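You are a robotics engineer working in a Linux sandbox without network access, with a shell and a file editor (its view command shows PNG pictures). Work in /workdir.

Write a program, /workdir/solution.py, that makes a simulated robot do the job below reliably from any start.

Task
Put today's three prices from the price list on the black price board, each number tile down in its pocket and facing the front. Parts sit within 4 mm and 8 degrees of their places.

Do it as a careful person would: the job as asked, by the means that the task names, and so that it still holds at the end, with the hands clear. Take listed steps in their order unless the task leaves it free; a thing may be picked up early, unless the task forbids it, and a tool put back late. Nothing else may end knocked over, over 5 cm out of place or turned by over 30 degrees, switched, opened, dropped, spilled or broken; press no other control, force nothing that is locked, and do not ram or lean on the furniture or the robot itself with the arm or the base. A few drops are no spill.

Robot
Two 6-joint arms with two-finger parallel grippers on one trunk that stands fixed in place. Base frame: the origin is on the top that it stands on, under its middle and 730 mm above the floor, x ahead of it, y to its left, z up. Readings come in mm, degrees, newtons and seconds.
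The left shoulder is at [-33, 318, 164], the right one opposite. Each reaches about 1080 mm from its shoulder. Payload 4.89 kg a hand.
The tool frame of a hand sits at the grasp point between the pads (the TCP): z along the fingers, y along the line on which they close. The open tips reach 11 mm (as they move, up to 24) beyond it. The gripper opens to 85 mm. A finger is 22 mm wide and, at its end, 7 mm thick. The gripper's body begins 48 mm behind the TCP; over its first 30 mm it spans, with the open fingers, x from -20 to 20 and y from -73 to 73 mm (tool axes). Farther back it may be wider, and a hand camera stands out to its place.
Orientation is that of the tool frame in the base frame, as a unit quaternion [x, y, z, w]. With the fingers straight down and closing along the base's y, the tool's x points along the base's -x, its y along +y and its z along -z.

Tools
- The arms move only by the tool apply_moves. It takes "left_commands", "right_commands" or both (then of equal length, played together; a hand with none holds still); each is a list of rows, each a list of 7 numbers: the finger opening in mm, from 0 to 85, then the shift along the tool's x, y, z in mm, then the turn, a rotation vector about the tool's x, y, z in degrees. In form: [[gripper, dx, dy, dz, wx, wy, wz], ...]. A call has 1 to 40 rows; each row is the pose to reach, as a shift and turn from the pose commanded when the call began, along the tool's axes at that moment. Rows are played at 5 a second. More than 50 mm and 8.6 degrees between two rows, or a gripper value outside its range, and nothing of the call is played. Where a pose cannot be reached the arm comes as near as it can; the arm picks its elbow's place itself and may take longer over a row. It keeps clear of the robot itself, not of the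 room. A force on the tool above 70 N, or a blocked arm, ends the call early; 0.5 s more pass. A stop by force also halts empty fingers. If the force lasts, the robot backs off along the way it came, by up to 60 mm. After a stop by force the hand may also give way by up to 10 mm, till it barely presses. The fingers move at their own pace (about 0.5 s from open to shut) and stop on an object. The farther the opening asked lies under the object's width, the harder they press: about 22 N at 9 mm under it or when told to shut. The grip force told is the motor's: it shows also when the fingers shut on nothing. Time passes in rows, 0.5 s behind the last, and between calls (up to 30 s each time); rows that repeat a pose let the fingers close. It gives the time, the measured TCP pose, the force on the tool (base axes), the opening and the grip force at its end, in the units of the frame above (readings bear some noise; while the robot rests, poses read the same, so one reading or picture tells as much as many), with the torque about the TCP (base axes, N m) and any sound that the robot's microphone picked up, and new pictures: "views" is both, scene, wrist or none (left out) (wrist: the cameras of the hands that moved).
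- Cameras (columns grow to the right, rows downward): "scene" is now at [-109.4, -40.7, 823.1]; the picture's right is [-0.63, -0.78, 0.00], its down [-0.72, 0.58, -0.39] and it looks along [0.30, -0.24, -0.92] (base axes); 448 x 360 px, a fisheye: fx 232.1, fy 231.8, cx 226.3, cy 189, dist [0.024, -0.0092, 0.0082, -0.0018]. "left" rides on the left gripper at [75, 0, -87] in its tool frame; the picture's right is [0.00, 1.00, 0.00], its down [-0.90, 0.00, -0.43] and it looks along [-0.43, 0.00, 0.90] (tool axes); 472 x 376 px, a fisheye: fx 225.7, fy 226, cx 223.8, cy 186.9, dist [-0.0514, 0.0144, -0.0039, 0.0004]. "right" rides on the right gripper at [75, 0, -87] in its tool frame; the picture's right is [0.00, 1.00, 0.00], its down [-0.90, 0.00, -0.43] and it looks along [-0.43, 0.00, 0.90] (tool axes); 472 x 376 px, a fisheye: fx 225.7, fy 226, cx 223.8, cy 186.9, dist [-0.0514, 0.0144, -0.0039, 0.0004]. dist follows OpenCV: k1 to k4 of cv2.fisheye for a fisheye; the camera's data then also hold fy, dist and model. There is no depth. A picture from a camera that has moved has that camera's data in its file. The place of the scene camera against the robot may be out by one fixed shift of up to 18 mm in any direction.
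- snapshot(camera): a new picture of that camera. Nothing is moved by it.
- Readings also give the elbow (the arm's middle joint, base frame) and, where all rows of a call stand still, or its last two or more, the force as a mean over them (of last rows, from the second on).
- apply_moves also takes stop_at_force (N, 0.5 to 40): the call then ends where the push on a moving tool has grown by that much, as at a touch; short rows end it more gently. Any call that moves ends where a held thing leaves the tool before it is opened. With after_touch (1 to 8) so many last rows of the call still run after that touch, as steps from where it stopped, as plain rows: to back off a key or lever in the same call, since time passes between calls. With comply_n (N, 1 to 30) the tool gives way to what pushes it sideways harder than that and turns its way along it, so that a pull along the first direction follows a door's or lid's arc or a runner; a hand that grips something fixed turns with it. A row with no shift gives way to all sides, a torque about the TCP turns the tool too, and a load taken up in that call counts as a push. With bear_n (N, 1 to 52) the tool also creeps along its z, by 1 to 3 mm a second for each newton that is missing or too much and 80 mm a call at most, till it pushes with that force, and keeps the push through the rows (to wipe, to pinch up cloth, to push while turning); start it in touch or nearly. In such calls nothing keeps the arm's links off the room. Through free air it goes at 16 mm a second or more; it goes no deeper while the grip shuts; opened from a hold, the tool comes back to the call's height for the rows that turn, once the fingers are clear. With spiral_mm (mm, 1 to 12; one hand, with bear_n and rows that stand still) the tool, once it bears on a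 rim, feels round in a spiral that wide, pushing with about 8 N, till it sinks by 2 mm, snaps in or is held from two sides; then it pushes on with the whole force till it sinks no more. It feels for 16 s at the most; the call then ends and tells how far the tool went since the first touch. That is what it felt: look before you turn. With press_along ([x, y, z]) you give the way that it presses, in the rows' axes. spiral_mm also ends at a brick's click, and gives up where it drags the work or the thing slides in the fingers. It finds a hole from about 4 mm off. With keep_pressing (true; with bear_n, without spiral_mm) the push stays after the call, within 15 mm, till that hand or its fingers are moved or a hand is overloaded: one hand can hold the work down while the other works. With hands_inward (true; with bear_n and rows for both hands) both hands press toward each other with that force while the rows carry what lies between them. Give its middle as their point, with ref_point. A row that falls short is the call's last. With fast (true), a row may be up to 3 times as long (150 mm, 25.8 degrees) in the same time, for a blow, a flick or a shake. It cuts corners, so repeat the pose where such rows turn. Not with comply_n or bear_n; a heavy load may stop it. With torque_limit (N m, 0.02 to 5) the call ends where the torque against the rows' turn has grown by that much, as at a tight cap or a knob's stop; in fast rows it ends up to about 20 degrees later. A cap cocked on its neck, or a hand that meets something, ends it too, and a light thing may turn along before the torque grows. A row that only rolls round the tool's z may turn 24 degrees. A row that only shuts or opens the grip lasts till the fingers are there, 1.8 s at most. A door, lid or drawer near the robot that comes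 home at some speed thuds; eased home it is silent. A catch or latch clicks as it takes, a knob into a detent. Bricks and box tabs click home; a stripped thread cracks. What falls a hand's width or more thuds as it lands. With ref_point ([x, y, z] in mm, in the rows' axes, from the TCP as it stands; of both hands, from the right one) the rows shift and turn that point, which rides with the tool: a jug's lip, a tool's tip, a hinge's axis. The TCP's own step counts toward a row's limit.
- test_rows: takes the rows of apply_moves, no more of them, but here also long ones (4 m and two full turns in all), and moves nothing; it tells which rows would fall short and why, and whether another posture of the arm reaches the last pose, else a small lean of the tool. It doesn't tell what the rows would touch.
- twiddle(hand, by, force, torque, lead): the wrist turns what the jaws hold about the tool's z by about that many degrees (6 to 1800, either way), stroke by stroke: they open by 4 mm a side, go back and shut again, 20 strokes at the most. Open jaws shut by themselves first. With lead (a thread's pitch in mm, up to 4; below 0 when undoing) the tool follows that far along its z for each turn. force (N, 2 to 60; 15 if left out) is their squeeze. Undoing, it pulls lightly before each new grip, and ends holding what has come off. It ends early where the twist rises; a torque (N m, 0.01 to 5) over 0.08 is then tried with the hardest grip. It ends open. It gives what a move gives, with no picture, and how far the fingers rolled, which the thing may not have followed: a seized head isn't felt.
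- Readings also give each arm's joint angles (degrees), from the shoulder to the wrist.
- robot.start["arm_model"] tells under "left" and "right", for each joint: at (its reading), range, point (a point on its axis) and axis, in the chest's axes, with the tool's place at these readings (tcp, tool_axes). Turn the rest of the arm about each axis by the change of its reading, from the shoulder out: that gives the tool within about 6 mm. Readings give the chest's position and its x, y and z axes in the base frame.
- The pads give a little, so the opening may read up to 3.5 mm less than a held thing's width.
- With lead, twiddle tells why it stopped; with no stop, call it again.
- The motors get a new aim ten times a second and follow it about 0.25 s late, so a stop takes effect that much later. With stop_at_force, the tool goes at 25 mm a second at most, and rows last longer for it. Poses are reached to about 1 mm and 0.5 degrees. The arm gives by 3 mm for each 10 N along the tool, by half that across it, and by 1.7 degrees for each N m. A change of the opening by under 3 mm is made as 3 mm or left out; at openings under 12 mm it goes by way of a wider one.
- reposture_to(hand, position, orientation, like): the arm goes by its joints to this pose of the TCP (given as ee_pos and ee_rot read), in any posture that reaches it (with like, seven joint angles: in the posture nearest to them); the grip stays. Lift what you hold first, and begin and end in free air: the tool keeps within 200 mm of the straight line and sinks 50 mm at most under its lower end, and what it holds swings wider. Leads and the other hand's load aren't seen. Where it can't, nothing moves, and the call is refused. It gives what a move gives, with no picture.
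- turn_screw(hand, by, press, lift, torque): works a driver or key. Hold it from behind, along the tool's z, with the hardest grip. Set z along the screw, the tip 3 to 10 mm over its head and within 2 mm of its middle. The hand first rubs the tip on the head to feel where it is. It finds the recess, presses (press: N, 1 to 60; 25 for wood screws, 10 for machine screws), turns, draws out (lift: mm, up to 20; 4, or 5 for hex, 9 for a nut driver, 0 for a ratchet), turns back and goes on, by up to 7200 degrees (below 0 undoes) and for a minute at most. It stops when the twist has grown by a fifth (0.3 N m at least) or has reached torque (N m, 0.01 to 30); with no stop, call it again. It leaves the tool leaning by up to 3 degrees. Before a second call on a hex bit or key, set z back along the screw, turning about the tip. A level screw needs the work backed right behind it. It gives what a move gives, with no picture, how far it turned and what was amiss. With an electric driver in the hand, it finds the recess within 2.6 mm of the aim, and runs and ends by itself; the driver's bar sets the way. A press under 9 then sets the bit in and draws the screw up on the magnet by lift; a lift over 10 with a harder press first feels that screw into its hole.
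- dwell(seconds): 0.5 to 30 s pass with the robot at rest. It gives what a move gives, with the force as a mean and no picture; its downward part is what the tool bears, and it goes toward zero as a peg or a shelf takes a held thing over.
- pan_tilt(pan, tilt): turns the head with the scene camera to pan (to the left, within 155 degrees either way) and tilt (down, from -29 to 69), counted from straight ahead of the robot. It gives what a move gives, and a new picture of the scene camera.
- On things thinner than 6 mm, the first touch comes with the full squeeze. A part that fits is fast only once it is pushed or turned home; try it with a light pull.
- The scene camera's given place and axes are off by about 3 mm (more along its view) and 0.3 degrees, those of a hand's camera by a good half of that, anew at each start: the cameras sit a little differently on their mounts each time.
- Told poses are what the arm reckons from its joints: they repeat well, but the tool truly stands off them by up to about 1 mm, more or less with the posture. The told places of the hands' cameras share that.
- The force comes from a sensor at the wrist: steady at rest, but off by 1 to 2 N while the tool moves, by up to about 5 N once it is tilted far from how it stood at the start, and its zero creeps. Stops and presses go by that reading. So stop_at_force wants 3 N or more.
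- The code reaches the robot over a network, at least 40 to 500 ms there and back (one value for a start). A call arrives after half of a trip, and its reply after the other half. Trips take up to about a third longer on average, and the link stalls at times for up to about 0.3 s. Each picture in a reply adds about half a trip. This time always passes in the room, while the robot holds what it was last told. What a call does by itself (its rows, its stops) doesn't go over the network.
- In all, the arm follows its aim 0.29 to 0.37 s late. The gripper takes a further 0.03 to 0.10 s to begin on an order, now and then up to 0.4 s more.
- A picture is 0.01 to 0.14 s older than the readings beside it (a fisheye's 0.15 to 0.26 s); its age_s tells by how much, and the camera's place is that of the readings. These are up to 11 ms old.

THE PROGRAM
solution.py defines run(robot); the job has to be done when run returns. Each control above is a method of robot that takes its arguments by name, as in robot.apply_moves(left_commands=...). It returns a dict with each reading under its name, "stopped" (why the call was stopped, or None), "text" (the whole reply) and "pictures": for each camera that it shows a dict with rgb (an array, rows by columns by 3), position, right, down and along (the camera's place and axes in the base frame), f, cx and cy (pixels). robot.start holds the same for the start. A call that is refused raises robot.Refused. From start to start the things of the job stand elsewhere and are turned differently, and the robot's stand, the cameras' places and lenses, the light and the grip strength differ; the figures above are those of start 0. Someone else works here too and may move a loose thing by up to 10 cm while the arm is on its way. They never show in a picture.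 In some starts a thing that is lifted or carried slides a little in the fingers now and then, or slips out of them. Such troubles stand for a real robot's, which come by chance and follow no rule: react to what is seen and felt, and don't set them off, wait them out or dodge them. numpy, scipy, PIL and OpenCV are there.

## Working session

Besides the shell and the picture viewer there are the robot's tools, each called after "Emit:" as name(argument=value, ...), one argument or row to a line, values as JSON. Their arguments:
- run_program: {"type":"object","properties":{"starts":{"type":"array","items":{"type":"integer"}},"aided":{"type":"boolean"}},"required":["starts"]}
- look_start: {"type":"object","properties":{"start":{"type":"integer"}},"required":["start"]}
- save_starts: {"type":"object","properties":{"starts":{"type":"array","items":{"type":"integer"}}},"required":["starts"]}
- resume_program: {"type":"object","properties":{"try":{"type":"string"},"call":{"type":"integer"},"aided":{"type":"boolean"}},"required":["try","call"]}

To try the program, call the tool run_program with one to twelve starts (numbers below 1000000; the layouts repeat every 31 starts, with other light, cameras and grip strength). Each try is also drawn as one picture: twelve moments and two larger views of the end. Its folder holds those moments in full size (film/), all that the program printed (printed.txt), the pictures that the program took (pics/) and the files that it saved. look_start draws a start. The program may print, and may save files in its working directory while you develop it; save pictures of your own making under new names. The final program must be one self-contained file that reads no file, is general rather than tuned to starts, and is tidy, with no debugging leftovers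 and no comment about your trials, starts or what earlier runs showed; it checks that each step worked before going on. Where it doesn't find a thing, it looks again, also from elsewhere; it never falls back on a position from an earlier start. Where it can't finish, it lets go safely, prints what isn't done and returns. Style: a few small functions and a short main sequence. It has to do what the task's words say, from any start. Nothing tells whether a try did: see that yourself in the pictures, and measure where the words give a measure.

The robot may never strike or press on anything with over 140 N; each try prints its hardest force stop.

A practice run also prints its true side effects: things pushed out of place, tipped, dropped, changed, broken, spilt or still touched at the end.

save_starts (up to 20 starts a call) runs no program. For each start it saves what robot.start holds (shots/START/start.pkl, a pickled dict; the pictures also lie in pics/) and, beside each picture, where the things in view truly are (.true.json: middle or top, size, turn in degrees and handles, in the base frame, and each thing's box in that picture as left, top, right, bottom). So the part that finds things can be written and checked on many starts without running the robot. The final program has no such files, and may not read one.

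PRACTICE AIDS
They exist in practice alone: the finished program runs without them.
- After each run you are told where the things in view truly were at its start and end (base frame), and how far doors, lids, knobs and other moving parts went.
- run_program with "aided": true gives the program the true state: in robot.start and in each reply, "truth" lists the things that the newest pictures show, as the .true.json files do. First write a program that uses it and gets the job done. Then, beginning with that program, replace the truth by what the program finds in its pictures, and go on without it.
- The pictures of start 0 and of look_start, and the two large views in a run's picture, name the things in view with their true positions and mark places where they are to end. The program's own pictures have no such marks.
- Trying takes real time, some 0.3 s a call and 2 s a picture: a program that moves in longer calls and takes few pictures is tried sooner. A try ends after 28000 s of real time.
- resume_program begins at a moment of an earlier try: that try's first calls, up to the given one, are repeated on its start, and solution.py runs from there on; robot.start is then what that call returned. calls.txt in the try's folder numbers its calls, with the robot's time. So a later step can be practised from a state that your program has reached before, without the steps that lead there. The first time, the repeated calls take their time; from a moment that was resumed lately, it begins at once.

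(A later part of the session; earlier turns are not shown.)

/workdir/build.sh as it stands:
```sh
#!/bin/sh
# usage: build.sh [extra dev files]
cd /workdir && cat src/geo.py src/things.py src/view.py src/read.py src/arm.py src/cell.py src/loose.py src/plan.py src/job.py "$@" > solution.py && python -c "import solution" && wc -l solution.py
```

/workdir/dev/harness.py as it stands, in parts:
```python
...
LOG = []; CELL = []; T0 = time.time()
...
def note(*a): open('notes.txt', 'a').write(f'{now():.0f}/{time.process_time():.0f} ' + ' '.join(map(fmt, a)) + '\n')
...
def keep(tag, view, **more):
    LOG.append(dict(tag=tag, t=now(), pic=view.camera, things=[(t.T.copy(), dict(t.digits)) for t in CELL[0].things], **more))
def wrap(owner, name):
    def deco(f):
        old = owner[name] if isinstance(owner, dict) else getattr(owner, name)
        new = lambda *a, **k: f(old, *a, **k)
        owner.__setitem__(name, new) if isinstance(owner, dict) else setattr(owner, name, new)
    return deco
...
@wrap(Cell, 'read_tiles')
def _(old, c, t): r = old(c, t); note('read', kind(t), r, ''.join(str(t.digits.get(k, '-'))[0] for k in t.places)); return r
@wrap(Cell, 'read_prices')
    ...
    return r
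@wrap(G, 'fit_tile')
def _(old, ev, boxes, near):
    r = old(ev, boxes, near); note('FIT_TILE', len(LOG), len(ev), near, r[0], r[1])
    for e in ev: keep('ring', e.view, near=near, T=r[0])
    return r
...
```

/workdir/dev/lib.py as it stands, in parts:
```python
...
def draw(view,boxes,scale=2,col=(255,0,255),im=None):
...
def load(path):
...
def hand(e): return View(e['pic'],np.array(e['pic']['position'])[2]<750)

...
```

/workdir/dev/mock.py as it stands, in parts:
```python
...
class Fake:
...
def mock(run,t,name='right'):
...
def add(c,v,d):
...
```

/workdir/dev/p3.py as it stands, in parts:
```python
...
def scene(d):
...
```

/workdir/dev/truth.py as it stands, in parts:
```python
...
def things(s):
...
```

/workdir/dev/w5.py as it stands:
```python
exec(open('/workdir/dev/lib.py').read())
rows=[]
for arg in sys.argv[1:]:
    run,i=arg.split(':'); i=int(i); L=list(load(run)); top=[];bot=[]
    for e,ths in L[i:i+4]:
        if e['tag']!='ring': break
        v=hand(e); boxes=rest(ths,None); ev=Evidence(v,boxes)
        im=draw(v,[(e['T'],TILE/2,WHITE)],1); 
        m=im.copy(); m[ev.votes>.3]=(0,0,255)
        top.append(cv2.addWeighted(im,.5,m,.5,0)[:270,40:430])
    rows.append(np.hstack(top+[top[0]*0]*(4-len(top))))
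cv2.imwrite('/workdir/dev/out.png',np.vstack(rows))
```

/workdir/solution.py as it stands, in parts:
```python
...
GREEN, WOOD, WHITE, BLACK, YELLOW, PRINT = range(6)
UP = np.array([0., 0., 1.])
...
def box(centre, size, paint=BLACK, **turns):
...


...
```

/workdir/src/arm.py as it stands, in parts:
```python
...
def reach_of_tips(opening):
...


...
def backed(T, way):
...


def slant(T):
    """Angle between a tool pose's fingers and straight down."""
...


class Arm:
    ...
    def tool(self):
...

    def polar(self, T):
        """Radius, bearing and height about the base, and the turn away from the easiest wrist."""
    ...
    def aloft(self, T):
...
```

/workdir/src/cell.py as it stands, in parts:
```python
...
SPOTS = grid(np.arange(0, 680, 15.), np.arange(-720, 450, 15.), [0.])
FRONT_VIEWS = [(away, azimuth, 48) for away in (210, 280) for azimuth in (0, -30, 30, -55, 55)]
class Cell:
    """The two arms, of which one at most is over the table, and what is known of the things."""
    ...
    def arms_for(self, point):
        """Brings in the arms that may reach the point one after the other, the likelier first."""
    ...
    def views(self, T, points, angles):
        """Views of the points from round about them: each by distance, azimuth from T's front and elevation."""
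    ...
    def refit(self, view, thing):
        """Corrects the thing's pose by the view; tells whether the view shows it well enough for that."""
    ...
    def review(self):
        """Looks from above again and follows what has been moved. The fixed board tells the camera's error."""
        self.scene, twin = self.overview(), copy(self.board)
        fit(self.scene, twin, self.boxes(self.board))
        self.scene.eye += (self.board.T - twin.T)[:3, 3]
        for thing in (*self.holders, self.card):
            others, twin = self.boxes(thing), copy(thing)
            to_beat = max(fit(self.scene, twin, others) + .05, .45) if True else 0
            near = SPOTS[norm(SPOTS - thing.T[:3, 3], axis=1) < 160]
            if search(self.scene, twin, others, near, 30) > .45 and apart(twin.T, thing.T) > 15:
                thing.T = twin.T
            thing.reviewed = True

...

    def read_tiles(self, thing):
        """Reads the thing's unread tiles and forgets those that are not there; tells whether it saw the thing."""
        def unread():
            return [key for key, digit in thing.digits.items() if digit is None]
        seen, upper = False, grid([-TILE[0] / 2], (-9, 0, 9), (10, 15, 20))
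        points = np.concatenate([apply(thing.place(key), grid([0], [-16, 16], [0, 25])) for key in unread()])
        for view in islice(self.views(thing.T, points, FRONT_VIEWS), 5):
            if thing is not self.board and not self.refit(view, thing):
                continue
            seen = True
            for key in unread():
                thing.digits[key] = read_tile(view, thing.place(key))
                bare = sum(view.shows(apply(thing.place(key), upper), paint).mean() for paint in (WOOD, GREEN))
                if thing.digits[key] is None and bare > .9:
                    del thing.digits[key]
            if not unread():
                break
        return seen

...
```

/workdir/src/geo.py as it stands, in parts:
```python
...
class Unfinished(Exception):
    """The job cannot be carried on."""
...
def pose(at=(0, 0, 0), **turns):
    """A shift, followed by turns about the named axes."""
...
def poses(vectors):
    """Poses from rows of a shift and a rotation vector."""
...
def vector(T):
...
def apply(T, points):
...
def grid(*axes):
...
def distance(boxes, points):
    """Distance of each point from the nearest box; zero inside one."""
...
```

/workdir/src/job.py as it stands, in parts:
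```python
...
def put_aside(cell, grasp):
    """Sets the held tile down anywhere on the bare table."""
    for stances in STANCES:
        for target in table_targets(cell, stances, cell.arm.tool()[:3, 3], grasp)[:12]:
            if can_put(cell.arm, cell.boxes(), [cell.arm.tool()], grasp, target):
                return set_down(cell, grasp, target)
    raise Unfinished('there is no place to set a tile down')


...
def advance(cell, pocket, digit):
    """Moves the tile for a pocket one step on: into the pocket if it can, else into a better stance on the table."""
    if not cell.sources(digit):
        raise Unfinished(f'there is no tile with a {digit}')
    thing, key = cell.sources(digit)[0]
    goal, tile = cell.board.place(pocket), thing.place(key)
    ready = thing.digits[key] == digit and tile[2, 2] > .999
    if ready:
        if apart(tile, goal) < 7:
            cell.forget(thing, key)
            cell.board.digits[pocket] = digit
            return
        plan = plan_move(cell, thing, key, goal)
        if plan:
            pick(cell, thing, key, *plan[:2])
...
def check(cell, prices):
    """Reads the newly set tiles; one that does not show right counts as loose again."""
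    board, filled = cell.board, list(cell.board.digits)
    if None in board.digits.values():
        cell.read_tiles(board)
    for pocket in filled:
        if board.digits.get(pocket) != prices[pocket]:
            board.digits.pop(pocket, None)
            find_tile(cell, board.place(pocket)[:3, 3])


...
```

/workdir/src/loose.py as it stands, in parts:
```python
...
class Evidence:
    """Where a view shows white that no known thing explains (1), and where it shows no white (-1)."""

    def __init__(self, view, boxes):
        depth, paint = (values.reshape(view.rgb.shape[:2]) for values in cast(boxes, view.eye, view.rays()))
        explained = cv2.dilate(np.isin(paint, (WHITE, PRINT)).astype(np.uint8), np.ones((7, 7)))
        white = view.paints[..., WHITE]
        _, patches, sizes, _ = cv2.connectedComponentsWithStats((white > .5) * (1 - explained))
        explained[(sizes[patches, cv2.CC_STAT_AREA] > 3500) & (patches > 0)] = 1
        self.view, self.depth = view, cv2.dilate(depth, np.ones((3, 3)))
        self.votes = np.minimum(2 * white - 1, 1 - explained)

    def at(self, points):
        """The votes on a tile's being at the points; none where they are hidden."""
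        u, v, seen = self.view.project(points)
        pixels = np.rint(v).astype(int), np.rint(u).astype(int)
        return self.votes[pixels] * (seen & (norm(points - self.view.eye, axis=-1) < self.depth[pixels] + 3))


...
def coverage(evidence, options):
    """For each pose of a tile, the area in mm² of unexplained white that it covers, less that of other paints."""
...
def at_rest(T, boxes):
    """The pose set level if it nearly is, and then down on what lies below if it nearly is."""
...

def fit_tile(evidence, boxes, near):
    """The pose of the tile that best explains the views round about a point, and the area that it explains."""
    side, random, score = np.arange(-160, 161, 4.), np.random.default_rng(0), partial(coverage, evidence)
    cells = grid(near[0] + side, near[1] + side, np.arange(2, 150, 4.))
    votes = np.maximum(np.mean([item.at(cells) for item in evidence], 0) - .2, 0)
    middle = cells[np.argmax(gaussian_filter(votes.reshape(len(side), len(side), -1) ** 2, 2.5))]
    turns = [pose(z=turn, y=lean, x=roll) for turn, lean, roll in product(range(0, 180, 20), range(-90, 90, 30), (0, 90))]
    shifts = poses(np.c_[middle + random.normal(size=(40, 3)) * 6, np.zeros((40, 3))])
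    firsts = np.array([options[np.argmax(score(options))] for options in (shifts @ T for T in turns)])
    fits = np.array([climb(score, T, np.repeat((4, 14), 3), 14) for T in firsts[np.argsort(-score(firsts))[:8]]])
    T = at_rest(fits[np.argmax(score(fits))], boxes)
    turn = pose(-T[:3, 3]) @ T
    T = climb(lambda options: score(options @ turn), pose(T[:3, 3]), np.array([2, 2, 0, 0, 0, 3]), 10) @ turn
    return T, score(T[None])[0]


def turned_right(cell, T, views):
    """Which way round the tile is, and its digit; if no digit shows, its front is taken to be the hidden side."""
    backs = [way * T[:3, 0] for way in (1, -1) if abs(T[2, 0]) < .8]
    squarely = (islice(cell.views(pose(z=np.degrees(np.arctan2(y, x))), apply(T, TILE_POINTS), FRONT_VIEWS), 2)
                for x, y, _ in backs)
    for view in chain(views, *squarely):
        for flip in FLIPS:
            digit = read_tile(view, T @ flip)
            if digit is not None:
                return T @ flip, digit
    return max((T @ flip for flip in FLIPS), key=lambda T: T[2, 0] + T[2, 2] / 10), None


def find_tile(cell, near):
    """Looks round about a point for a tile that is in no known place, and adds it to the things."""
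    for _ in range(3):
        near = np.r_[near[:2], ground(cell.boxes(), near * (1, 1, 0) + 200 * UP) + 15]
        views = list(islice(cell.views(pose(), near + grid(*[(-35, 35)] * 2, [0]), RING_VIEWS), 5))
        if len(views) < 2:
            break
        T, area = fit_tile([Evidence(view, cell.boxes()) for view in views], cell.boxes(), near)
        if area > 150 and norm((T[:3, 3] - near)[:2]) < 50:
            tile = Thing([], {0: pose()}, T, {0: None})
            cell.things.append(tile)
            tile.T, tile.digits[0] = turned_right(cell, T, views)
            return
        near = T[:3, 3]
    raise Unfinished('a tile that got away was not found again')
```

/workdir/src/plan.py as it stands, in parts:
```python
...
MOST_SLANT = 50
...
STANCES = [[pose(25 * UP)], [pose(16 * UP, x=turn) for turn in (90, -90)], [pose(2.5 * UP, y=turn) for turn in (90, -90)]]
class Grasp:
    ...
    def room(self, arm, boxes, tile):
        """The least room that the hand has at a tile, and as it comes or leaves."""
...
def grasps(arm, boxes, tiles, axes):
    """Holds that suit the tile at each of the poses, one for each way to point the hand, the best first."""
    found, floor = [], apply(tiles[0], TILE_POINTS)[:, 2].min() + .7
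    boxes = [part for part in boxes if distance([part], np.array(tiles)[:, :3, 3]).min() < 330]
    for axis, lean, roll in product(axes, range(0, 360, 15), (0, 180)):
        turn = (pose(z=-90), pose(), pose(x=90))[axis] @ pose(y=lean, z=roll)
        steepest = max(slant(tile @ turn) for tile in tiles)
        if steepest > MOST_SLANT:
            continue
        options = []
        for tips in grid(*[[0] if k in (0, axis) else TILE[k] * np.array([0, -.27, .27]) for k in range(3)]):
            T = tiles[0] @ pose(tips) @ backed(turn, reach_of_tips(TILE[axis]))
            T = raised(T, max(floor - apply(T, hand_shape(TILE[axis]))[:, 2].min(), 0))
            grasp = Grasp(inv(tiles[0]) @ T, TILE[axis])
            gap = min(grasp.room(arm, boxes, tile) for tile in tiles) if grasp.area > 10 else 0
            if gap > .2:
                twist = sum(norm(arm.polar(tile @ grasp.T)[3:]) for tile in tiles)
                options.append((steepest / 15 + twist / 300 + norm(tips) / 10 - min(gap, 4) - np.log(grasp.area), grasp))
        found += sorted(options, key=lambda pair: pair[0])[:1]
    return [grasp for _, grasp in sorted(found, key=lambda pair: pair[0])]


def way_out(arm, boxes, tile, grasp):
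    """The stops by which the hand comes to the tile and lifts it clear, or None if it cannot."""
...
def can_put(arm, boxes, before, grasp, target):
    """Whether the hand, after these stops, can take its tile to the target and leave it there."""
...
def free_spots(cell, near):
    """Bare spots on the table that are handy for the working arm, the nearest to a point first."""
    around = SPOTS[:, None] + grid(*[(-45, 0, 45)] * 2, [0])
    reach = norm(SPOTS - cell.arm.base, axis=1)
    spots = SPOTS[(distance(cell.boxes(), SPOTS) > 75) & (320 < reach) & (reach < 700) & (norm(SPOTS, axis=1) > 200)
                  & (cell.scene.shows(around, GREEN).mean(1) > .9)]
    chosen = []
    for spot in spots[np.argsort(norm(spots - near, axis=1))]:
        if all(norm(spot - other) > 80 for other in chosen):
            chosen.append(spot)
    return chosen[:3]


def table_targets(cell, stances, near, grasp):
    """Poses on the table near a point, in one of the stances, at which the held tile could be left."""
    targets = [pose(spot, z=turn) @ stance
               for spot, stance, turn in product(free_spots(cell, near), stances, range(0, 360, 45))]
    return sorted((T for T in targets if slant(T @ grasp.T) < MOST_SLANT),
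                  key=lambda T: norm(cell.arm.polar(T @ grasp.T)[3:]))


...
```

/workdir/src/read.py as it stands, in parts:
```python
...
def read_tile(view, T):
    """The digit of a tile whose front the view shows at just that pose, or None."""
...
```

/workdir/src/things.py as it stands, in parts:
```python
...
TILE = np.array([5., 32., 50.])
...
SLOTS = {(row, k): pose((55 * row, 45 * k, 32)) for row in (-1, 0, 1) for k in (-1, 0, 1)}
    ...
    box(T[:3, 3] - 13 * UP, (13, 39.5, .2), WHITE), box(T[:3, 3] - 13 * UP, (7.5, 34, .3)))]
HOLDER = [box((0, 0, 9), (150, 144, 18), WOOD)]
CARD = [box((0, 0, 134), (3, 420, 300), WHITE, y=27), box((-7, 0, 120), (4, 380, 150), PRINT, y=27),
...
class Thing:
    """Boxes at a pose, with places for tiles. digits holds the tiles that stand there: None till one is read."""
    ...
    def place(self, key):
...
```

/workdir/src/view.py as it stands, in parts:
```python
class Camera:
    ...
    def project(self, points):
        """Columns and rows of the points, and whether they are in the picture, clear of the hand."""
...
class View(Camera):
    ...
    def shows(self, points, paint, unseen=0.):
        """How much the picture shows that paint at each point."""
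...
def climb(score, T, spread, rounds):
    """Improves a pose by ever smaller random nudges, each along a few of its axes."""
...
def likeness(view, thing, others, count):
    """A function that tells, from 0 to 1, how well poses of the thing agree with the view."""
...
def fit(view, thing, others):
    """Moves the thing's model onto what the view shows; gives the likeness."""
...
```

```bash
cd /workdir && python - <<'EOF'
def sub(f,a,b):
    s=open(f).read(); assert s.count(a)==1,(f,a,s.count(a)); open(f,'w').write(s.replace(a,b))
sub('src/cell.py','''            to_beat = max(fit(self.scene, twin, others) + .05, .45) if True else 0
''','''            to_beat = max(likeness(self.scene, thing, others, 4000)(thing.T[None])[0] + .05, .45)
''')
sub('src/cell.py','near, 30) > .45 and','near, 30) > to_beat and')
s=open('src/cell.py').read()
s=s[:s.index('    def read_tiles')]+'''    def read_tiles(self, thing, keys):
        """Notes the digit at each of these places, or that it is empty; tells whether it saw the thing."""
        seen, unread, upper = False, set(keys), grid([-TILE[0] / 2], (-9, 0, 9), (10, 15, 20))
        points = np.concatenate([apply(thing.place(key), grid([0], [-16, 16], [0, 25])) for key in keys])
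        for view in islice(self.views(thing.T, points, FRONT_VIEWS), 5):
            if thing is not self.board and not self.refit(view, thing):
                continue
            seen = True
            for key in list(unread):
                digit = read_tile(view, thing.place(key))
                if digit is not None:
                    thing.digits[key] = digit
                elif sum(view.shows(apply(thing.place(key), upper), paint).mean() for paint in (WOOD, GREEN)) > .9:
                    thing.digits.pop(key, None)
                else:
                    continue
                unread.remove(key)
            if not unread:
                break
        return seen

    def read_holder(self, holder):
        for _ in range(3):
            if self.read_tiles(holder, list(SLOTS)):
                return
            self.review()
        raise Unfinished('a tile holder could not be seen from near by')
'''
open('src/cell.py','w').write(s)
sub('src/job.py','''    board, filled = cell.board, list(cell.board.digits)
    if None in board.digits.values():
        cell.read_tiles(board)
    for pocket in filled:
''','''    board, filled = cell.board, list(cell.board.digits)
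    unread = [pocket for pocket in filled if board.digits[pocket] is None]
    if unread:
        cell.read_tiles(board, unread)
    for pocket in filled:
''')
sub('dev/harness.py','def _(old, c, t): r = old(c, t); note(\'read\'','def _(old, c, t, ks): r = old(c, t, ks); note(\'read\'')
# grasp depth, lookahead, spots
sub('src/plan.py','TILE_POINTS)[:, 2].min() + .7','TILE_POINTS)[:, 2].min() + .4')
sub('src/plan.py','backed(turn, reach_of_tips(TILE[axis]))','backed(turn, reach_of_tips(TILE[axis]) - 3 * (axis > 0))')
sub('src/plan.py','''    around = SPOTS[:, None] + grid(*[(-45, 0, 45)] * 2, [0])
    reach = norm(SPOTS - cell.arm.base, axis=1)
    spots = SPOTS[(distance(cell.boxes(), SPOTS) > 75) & (320 < reach) & (reach < 700) & (norm(SPOTS, axis=1) > 200)
                  & (cell.scene.shows(around, GREEN).mean(1) > .9)]
    chosen = []
    for spot in spots[np.argsort(norm(spots - near, axis=1))]:
        if all(norm(spot - other) > 80 for other in chosen):
            chosen.append(spot)
    return chosen[:3]
''','''    green = cell.scene.shows(SPOTS[:, None] + grid(*[(-60, 0, 60)] * 2, [0]), GREEN).mean(1) > .9
    reach, space = norm(SPOTS - cell.arm.base, axis=1), distance(cell.boxes(), SPOTS)
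    usable = green & (space > 70) & (320 < reach) & (reach < 700) & (norm(SPOTS, axis=1) > 220)
    cost, chosen = norm(SPOTS - near, axis=1) - 2 * np.minimum(space, 140), []
    for spot in SPOTS[usable][np.argsort(cost[usable])]:
        if len(chosen) < 5 and all(norm(spot - other) > 80 for other in chosen):
            chosen.append(spot)
    return chosen
''')
sub('src/plan.py','the nearest to a point first','those with space and near a point first')
s=open('src/plan.py').read()
s=s[:s.index('def table_targets')]+'''def upright(tile):
    return tile[2, 2] > .999


def can_stand_up(arm, boxes, tile):
    """Whether the hand could take a tile at this pose in such a way as to stand it upright."""
    return any(can_put(arm, boxes, [arm.aloft(tile @ grasp.T)], grasp, tile)
               for grasp in grasps(arm, boxes, [tile, pose((300, 0, 900))], (0, 1)))


def table_targets(cell, stances, near, grasp):
    """Poses on the table near a point, in one of the stances, where the held tile could be left and taken on from."""
    arm, boxes = cell.arm, cell.boxes()
    targets = [pose(spot, z=turn) @ stance for stance in stances if slant(stance @ grasp.T) < MOST_SLANT
               for spot, turn in product(free_spots(cell, near), range(0, 360, 45))]
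    targets.sort(key=lambda T: norm(arm.polar(T @ grasp.T)[3:]) + norm(T[:3, 3] - near) / 4)
    return (T for T in targets if grasp.room(arm, boxes, T) > .2 and (upright(T) or can_stand_up(arm, boxes, T)))


def plan_move(cell, thing, key, pocket=None, aside=None):
    """A grasp, the stops that lift the tile, and a target: the pocket, or one that aside gives for the grasp."""
    tile, boxes = thing.place(key), cell.boxes(thing) + thing.boxes(key)
    for arm in cell.arms_for(tile[:3, 3]):
        for grasp in grasps(arm, boxes, [tile], range(3)) if aside else grasps(arm, boxes, [tile, pocket], [0]):
            stops = None
            for target in islice(aside(grasp), 10) if aside else [pocket]:
                stops = stops or way_out(arm, boxes, tile, grasp)
                if not stops:
                    break
                if can_put(arm, boxes, [*stops[0], *stops[1]], grasp, target):
                    return grasp, [inv(tile) @ T for T in stops[1]], target
    return None
'''
open('src/plan.py','w').write(s)
sub('src/job.py','table_targets(cell, stances, cell.arm.tool()[:3, 3], grasp)[:12]','islice(table_targets(cell, stances, cell.arm.tool()[:3, 3], grasp), 10)')
sub('src/job.py','tile[2, 2] > .999','upright(tile)')
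# evidence
sub('src/things.py','HOLDER = [','LETTERING = box((-12.5, 129, 10), (1, 250, 14), WHITE)\nHOLDER = [')
s=open('src/loose.py').read()
a=s.index('def fit_tile'); b=s.index('def turned_right')
s=s[:a]+'''def white_spots(evidence, near):
    """The three points round about a point on whose unexplained white the views agree best."""
    side = np.arange(-160, 161, 4.)
    cells = grid(near[0] + side, near[1] + side, np.arange(2, 150, 4.))
    votes = np.maximum(np.mean([item.at(cells) for item in evidence], 0) - .2, 0)
    votes = gaussian_filter(votes.reshape(len(side), len(side), -1) ** 2, 2.5).ravel()
    for _ in range(3):
        middle = cells[np.argmax(votes)]
        votes[norm(cells - middle, axis=1) < 40] = 0
        yield middle


def fit_tile(evidence, boxes, middle):
    """The pose of a tile near the point that best explains the views, and the area that it explains."""
    def score(options):
        return coverage(evidence, options) * (distance(boxes, options[:, :3, 3]) > 1)
    turns = [pose(z=turn, y=lean, x=roll) for turn, lean, roll in product(range(0, 180, 20), range(-90, 90, 30), (0, 90))]
    shifts = poses(np.c_[middle + np.random.default_rng(0).normal(size=(40, 3)) * 6, np.zeros((40, 3))])
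    firsts = np.array([options[np.argmax(score(options))] for options in (shifts @ T for T in turns)])
    fits = np.array([climb(score, T, np.repeat((4, 14), 3), 14) for T in firsts[np.argsort(-score(firsts))[:8]]])
    T = at_rest(fits[np.argmax(score(fits))], boxes)
    turn = pose(-T[:3, 3]) @ T
    T = climb(lambda options: score(options @ turn), pose(T[:3, 3]), np.array([2, 2, 0, 0, 0, 3]), 10) @ turn
    return T, score(T[None])[0]


def best_tile(cell, views, near):
    """The likeliest tile in the views. The board's lettering and the robot's grey feet are no tiles."""
    feet = [box(base, (120, 120, 400), WHITE) for base in (0 * UP, *(arm.base for arm in cell.arms))]
    boxes = cell.boxes() + feet + Thing([LETTERING], {}, cell.board.T).boxes()
    evidence = [Evidence(view, boxes) for view in views]
    return max((fit_tile(evidence, boxes, middle) for middle in white_spots(evidence, near)), key=lambda pair: pair[1])


'''+s[b:]
open('src/loose.py','w').write(s)
sub('src/loose.py','fit_tile([Evidence(view, cell.boxes()) for view in views], cell.boxes(), near)','best_tile(cell, views, near)')
sub('dev/harness.py','''@wrap(G, 'fit_tile')
def _(old, ev, boxes, near):
    r = old(ev, boxes, near); note('FIT_TILE', len(LOG), len(ev), near, r[0], r[1])
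    for e in ev: keep('ring', e.view, near=near, T=r[0])''','''@wrap(G, 'best_tile')
def _(old, c, views, near):
    r = old(c, views, near); note('FIT_TILE', len(LOG), len(views), near.round(), r[0][:3, 3].round(), abs(r[0][2, :3]), round(r[1]))
    for v in views: keep('ring', v, near=near, T=r[0])''')
sub('dev/drop.py',"@wrap(G, 'fit_tile')","@wrap(G, 'best_tile')")
EOF
cat > dev/w7.py <<'EOF'
exec(open('/workdir/dev/mock.py').read())
import itertools
for run in sys.argv[1:]:
    L=list(load(run)); i=0; c=Cell(Fake())
    while i<len(L):
        if L[i][0]['tag']!='ring': i+=1; continue
        j=i
        while j<len(L) and L[j][0]['tag']=='ring' and L[j][0]['t']==L[i][0]['t']: j+=1
        e,ths=L[j-1]; c.things=ths+[Thing([],{0:pose()},T,d) for T,d in e['things'][4:]]; c.board=ths[0]
        c.walls=[box((ths[0].T[0,3]+520,0,500),(100,3000,1000),WHITE)]
        odd=e.get('odd',()); old=e['T'][:3,3]
        if e['near'][2]>16 or norm((old-e['near'])[:2])>4:
            t=time.time(); T,a=best_tile(c,[hand(x[0]) for x in L[i:j]],e['near'])
            tr=min(odd,key=lambda o:norm(np.array(o[1:4])-T[:3,3])) if odd else None
            print(run[-3:],i,'err',tr and (T[:3,3]-tr[1:4]).round().tolist(),'old',tr and round(norm(old-tr[1:4])),'tilt',round(np.degrees(np.arccos(min(1,abs(T[2,2]))))),tr and tr[5],'area',round(a),f'{time.time()-t:.0f}s',flush=True)
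        i=j
EOF
export OMP_NUM_THREADS=1 OPENBLAS_NUM_THREADS=1; python dev/w7.py 016_start98 016_start97 016_start117 > /tmp/a.txt & python dev/w7.py 016_start112 016_start95 016_start96 > /tmp/b.txt; wait; cat /tmp/a.txt /tmp/b.txt
```

```text
t98 22 err [0.0, -0.0, -0.0] old 1 tilt 90 90 area 1207 5s
t98 50 err [-0.0, 0.0, 0.0] old 163 tilt 90 90 area 268 5s
t98 55 err [-1.0, 0.0, 0.0] old 1 tilt 90 90 area 172 6s
t98 60 err [-0.0, 1.0, 0.0] old 162 tilt 90 90 area 254 5s
t98 78 err [2.0, 1.0, 1.0] old 2 tilt 0 0 area 474 5s
t98 85 err [1.0, -0.0, 4.0] old 11 tilt 0 4 area 368 5s
t98 92 err [2.0, -0.0, -3.0] old 3 tilt 90 90 area 684 5s
t97 24 err [-9.0, 20.0, -26.0] old 240 tilt 20 23 area 0 5s
t97 29 err [-316.0, 13.0, -51.0] old 230 tilt 88 23 area 8 5s
117 27 err [-0.0, -0.0, 0.0] old 0 tilt 0 0 area 600 5s
117 40 err [0.0, 3.0, -0.0] old 3 tilt 90 90 area 1417 5s
117 59 err [0.0, 2.0, 0.0] old 2 tilt 90 90 area 675 4s
112 26 err [-1.0, -3.0, -0.0] old 3 tilt 90 90 area 791 5s
112 37 err [0.0, -1.0, -0.0] old 1 tilt 90 90 area 1339 5s
112 43 err [-0.0, -2.0, -0.0] old 2 tilt 90 90 area 1206 6s
112 49 err [-2.0, -1.0, -0.0] old 3 tilt 90 90 area 1247 4s
112 89 err [-1.0, -1.0, 0.0] old 1 tilt 90 90 area 584 4s
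112 98 err [-0.0, -1.0, -0.0] old 235 tilt 0 0 area 163 5s
t95 23 err [1.0, -0.0, 1.0] old 1 tilt 0 0 area 338 5s
t95 29 err [0.0, -0.0, 1.0] old 1 tilt 68 68 area 485 5s
t95 41 err [1.0, -1.0, 1.0] old 2 tilt 0 0 area 326 5s
t95 50 err [-0.0, -1.0, -1.0] old 1 tilt 90 90 area 1395 5s
t95 60 err [-0.0, -1.0, -0.0] old 1 tilt 90 90 area 1375 5s
t95 77 err [0.0, -1.0, 2.0] old 2 tilt 60 62 area 174 5s
t96 26 err [-1.0, -0.0, -0.0] old 1 tilt 90 90 area 1287 6s
t96 64 err [2.0, 1.0, -0.0] old 2 tilt 90 90 area 1447 6s
t96 70 err [1.0, 2.0, -0.0] old 3 tilt 90 90 area 1443 5s
t96 88 err [3.0, 2.0, -3.0] old 5 tilt 90 90 area 707 6s
```

```bash
cd /workdir && cat > dev/w8.py <<'EOF'
exec(open('/workdir/dev/mock.py').read())
L=list(load('016_start97'))[24:29]; c=Cell(Fake()); e,ths=L[-1]; c.things=ths; c.board=ths[0]
feet = [box(base, (120, 120, 400), WHITE) for base in (0 * UP, *(arm.base for arm in c.arms))]
boxes = c.boxes() + feet + Thing([LETTERING], {}, c.board.T).boxes()
ev=[Evidence(hand(x[0]),boxes) for x in L]
T=pose((144,-203,46),y=-23)
print([coverage([v],T[None]).round() for v in ev]); print(list(white_spots(ev,e['near'])))
T2,a=fit_tile(ev,boxes,T[:3,3]); print(vector(T2).round(),T2[2,:3].round(2),a)
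ims=[]
for v in ev:
    u,w,_=v.view.project(T[:3,3][None]); u,w=int(u[0]),int(w[0])
    im=draw(v.view,[(T,TILE/2,WHITE)],4); m=cv2.resize(v.votes,None,fx=4,fy=4,interpolation=0); im2=im.copy(); im2[m>.3]=(0,0,255); im2[abs(m)<.01]=(255,0,0)
    sl=np.s_[max(w*4-140,0):max(w*4-140,0)+280,u*4-140:u*4+140]
    ims.append(np.vstack([im[sl],im2[sl]]))
cv2.imwrite('dev/out.png',np.hstack(ims))
EOF
OMP_NUM_THREADS=1 python dev/w8.py
```

```text
[array([106.]), array([185.]), array([-196.]), array([170.]), array([-149.])]
[array([ 133.4, -199.3,   62. ]), array([ 153.4, -183.3,   30. ]), array([ 133.4, -239.3,   62. ])]
[ 134. -202.   45.   -0.   -0.   -3.] [ 0. -0.  1.] 66.28985495323725
```

View /workdir/dev/out.png

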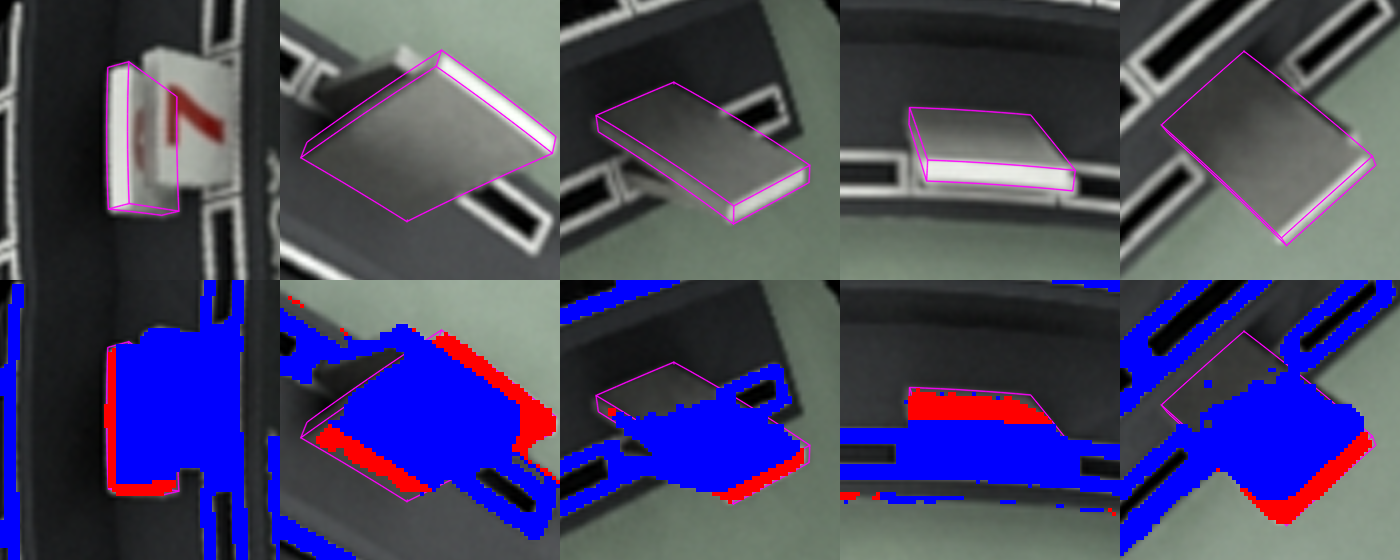

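```bash
cd /workdir && python - <<'EOF'
def sub(f,a,b):
    s=open(f).read(); assert s.count(a)==1,(f,a,s.count(a)); open(f,'w').write(s.replace(a,b))
sub('src/loose.py','''        self.votes = np.minimum(2 * white - 1, 1 - explained)
''','''        light = view.rgb[..., 1]
        shaded = view.paints[..., BLACK] * (light > 1.25 * np.median([*light[paint == BLACK], .4]))
        self.votes = np.minimum(2 * white + 1.2 * shaded - 1, 1 - explained)
''')
sub('src/loose.py','"""Where a view shows white that no known thing explains (1), and where it shows no white (-1)."""','"""Where a view shows white that no known thing explains (1), and where no white, not even in shade (-1)."""')
sub('src/loose.py','area > 150','area > 70')
EOF
export OMP_NUM_THREADS=1 OPENBLAS_NUM_THREADS=1; python dev/w8.py; python dev/w7.py 016_start98 016_start97 016_start117 > /tmp/a.txt & python dev/w7.py 016_start112 016_start95 016_start96 > /tmp/b.txt; wait; cat /tmp/a.txt /tmp/b.txt | sed 's/old [0-9]* //; s/\.0//g' | paste - - 
```

```text
[array([115.]), array([185.]), array([55.]), array([218.]), array([-147.])]
[array([ 133.4, -199.3,   62. ]), array([ 149.4, -191.3,   26. ]), array([ 157.4, -167.3,   58. ])]
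[ 144. -201.   46.   -1.  -22.    0.] [ 0.37 -0.02  0.93] 119.62960019556085
t98 22 err [0, -0, -0] tilt 90 90 area 1208 6s	t98 50 err [-0, 0, 0] tilt 90 90 area 268 5s
t98 55 err [-1, -0, 0] tilt 90 90 area 243 5s	t98 60 err [-1, 0, 0] tilt 90 90 area 256 5s
t98 78 err [2, 1, 1] tilt 0 0 area 474 6s	t98 85 err [1, -0, 4] tilt 0 4 area 368 6s
t98 92 err [3, -1, -3] tilt 90 90 area 709 6s	t97 24 err [-9, 10, -23] tilt 90 23 area 0 6s
t97 29 err [-316, 13, -51] tilt 88 23 area 8 6s	117 27 err [-0, -0, 0] tilt 0 0 area 600 6s
117 40 err [0, 3, -0] tilt 90 90 area 1417 6s	117 59 err [0, 2, 0] tilt 90 90 area 675 5s
112 26 err [-1, -3, -0] tilt 90 90 area 791 5s	112 37 err [-0, -1, -0] tilt 90 90 area 1339 5s
112 43 err [-0, -2, -0] tilt 90 90 area 1207 5s	112 49 err [-2, -1, -0] tilt 90 90 area 1247 5s
112 89 err [-1, -1, 0] tilt 90 90 area 584 4s	112 98 err [-0, -1, -0] tilt 0 0 area 175 5s
t95 23 err [1, -0, 1] tilt 0 0 area 338 5s	t95 29 err [0, -0, 1] tilt 68 68 area 485 5s
t95 41 err [0, -1, 3] tilt 0 0 area 314 6s	t95 50 err [-0, -1, -1] tilt 90 90 area 1397 6s
t95 60 err [-0, -1, -0] tilt 90 90 area 1375 5s	t95 77 err [-0, 2, 3] tilt 58 62 area 185 6s
t96 26 err [-0, 0, -0] tilt 90 90 area 1310 6s	t96 64 err [2, 1, -0] tilt 90 90 area 1447 5s
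t96 70 err [1, 2, -0] tilt 90 90 area 1443 6s	t96 88 err [3, 0, -3] tilt 90 90 area 727 6s
```

```bash
cd /workdir && python - <<'EOF'
def sub(f,a,b):
    s=open(f).read(); assert s.count(a)==1,(f,a,s.count(a)); open(f,'w').write(s.replace(a,b))
sub('src/loose.py','coverage(evidence, options) * (distance(boxes, options[:, :3, 3]) > 1)','coverage(evidence, options) - 999 * (distance(boxes, options[:, :3, 3]) < 1)')
sub('src/loose.py','''    shifts = poses(np.c_[middle + np.random.default_rng(0).normal(size=(40, 3)) * 6, np.zeros((40, 3))])
    firsts = np.array([options[np.argmax(score(options))] for options in (shifts @ T for T in turns)])
''','''    shifts = poses(grid((-4, 0, 4), (-9, 0, 9), range(-20, 21, 10), [0], [0], [0]))
    firsts = np.array([options[np.argmax(score(options))] for options in (pose(middle) @ T @ shifts for T in turns)])
''')
sub('src/loose.py','product(range(0, 180, 20), range(-90, 90, 30), (0, 90))','product(range(0, 180, 18), range(-90, 90, 30), (0, 90))')
EOF
export OMP_NUM_THREADS=1 OPENBLAS_NUM_THREADS=1; python dev/w7.py 016_start98 016_start97 016_start117 > /tmp/a.txt & python dev/w7.py 016_start112 016_start95 016_start96 > /tmp/b.txt; wait; cat /tmp/a.txt /tmp/b.txt | sed 's/old [0-9]* //; s/\.0//g; s/ [0-9]*s$//' | paste - - -
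```

```text
t98 22 err [0, -0, -0] tilt 90 90 area 1207	t98 50 err [-0, 0, 0] tilt 90 90 area 268	t98 55 err [-1, 0, 0] tilt 90 90 area 244
t98 60 err [-1, 0, 0] tilt 90 90 area 256	t98 78 err [2, 1, 1] tilt 0 0 area 475	t98 85 err [1, 0, 5] tilt 0 4 area 370
t98 92 err [2, -0, -3] tilt 90 90 area 707	t97 24 err [-1, 2, 1] tilt 19 23 area 128	t97 29 err [-332, 13, -32] tilt 50 23 area 7
117 27 err [-0, -0, 0] tilt 0 0 area 600	117 40 err [0, 3, -0] tilt 90 90 area 1417	117 59 err [0, 1, 0] tilt 90 90 area 673
112 26 err [-1, -3, -0] tilt 90 90 area 789	112 37 err [0, -1, -0] tilt 90 90 area 1339	112 43 err [-0, -2, -0] tilt 90 90 area 1207
112 49 err [-2, -1, -0] tilt 90 90 area 1250	112 89 err [-1, -1, 0] tilt 90 90 area 584	112 98 err [-0, -0, -1] tilt 0 0 area 171
t95 23 err [1, -0, 1] tilt 0 0 area 340	t95 29 err [0, -1, 1] tilt 65 68 area 484	t95 41 err [1, -1, 1] tilt 0 0 area 330
t95 50 err [-0, -1, -1] tilt 90 90 area 1398	t95 60 err [-0, -1, -0] tilt 90 90 area 1376	t95 77 err [-0, 2, 3] tilt 57 62 area 182
t96 26 err [-0, 0, -0] tilt 90 90 area 1310	t96 64 err [1, 1, -0] tilt 90 90 area 1446	t96 70 err [1, 2, -0] tilt 90 90 area 1443
t96 88 err [3, 0, -3] tilt 90 90 area 724		
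```

```bash
cd /workdir && OMP_NUM_THREADS=1 python dev/w5.py 016_start96:88 016_start98:92 016_start95:50
```

```text
(no output)
```

View /workdir/dev/out.png

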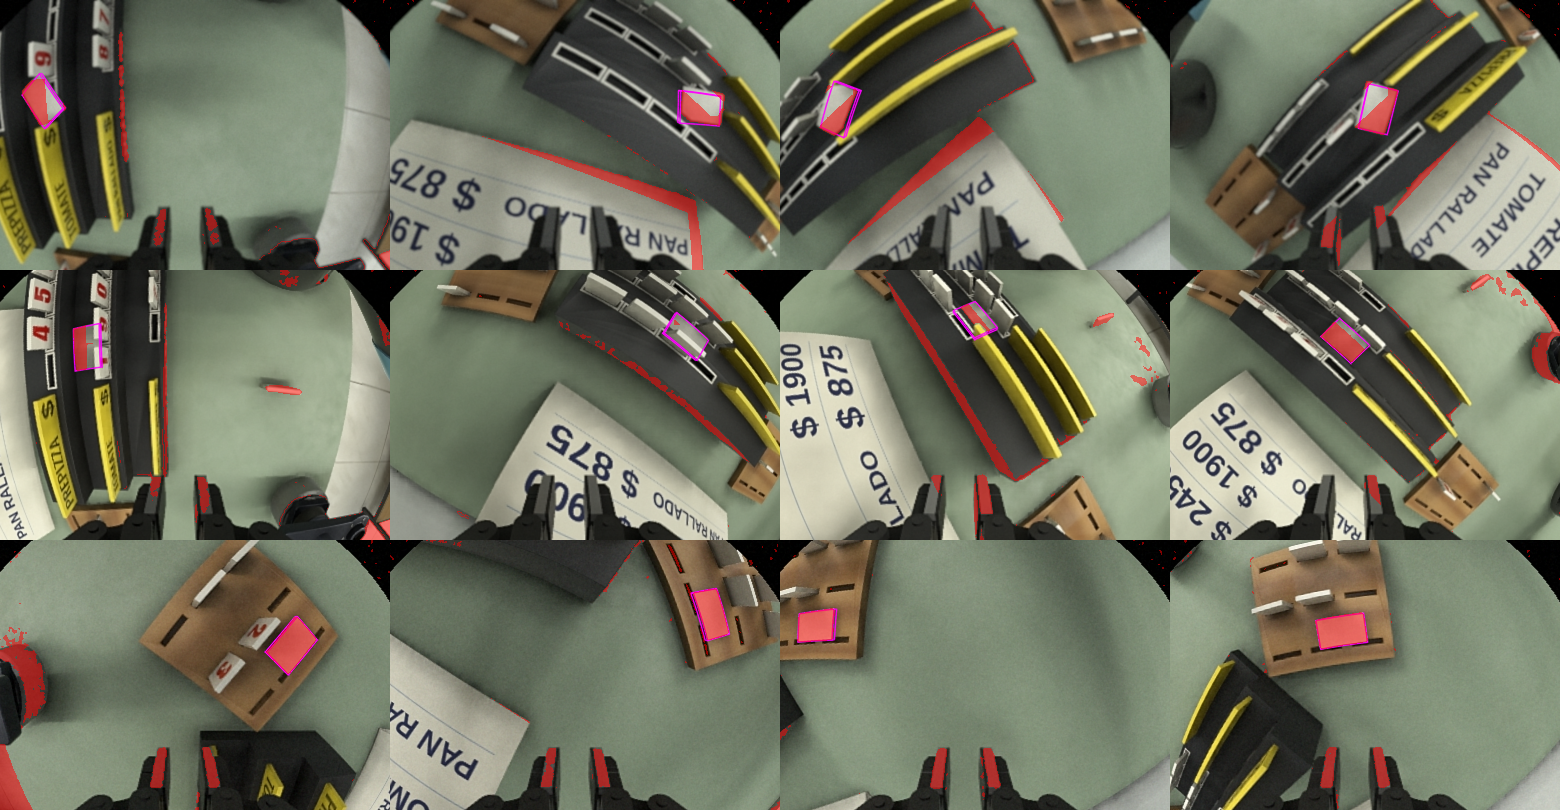

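```bash
cd /workdir && sed -i 's/most=5/most=4/' dev/drop.py && ./build.sh dev/harness.py dev/drop.py && OMP_NUM_THREADS=1 python - <<'EOF'
exec(open('/workdir/dev/mock.py').read())
for run,t0,v in (('016_start117',792,[466.1, -629.3, 16, 85, 34.8, 34.8]),('016_start112',490,[376.2, -253.5, 2.5, -85, -57.5, -85]),('016_start98',206,[200.1, -271.1, 2.5, 1.1, 90, -1.1])):
    c=mock(run,t0); t=add(c,v,9)
    for st in STANCES:
        t1=time.time(); c.robot.n=0; r=plan_move(c,t,0,aside=partial(table_targets,c,st,t.T[:3,3]))
        print(run,round(time.time()-t1,1),c.robot.n,r and (c.arm.name,r[0].opening-13,round(slant(t.T@r[0].T)),r[0].area,r[2][:3,3],(t.T@r[0].T)[2,3].round(1)))
EOF
```

```text
1222 solution.py
016_start117 0.2 0 None
016_start117 0.4 4 ('right', np.float64(5.0), 0, np.int64(352), array([ 420., -720.,   16.]), np.float64(40.0))
016_start117 0.4 0 None
016_start112 0.3 0 None
016_start112 0.3 0 None
016_start112 0.4 4 ('right', np.float64(32.0), 0, np.int64(110), array([ 435. , -375. ,    2.5]), np.float64(23.5))
016_start98 0.4 0 None
016_start98 0.3 0 None
016_start98 0.3 4 ('right', np.float64(32.0), 0, np.int64(110), array([ 210. , -705. ,    2.5]), np.float64(23.5))
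```

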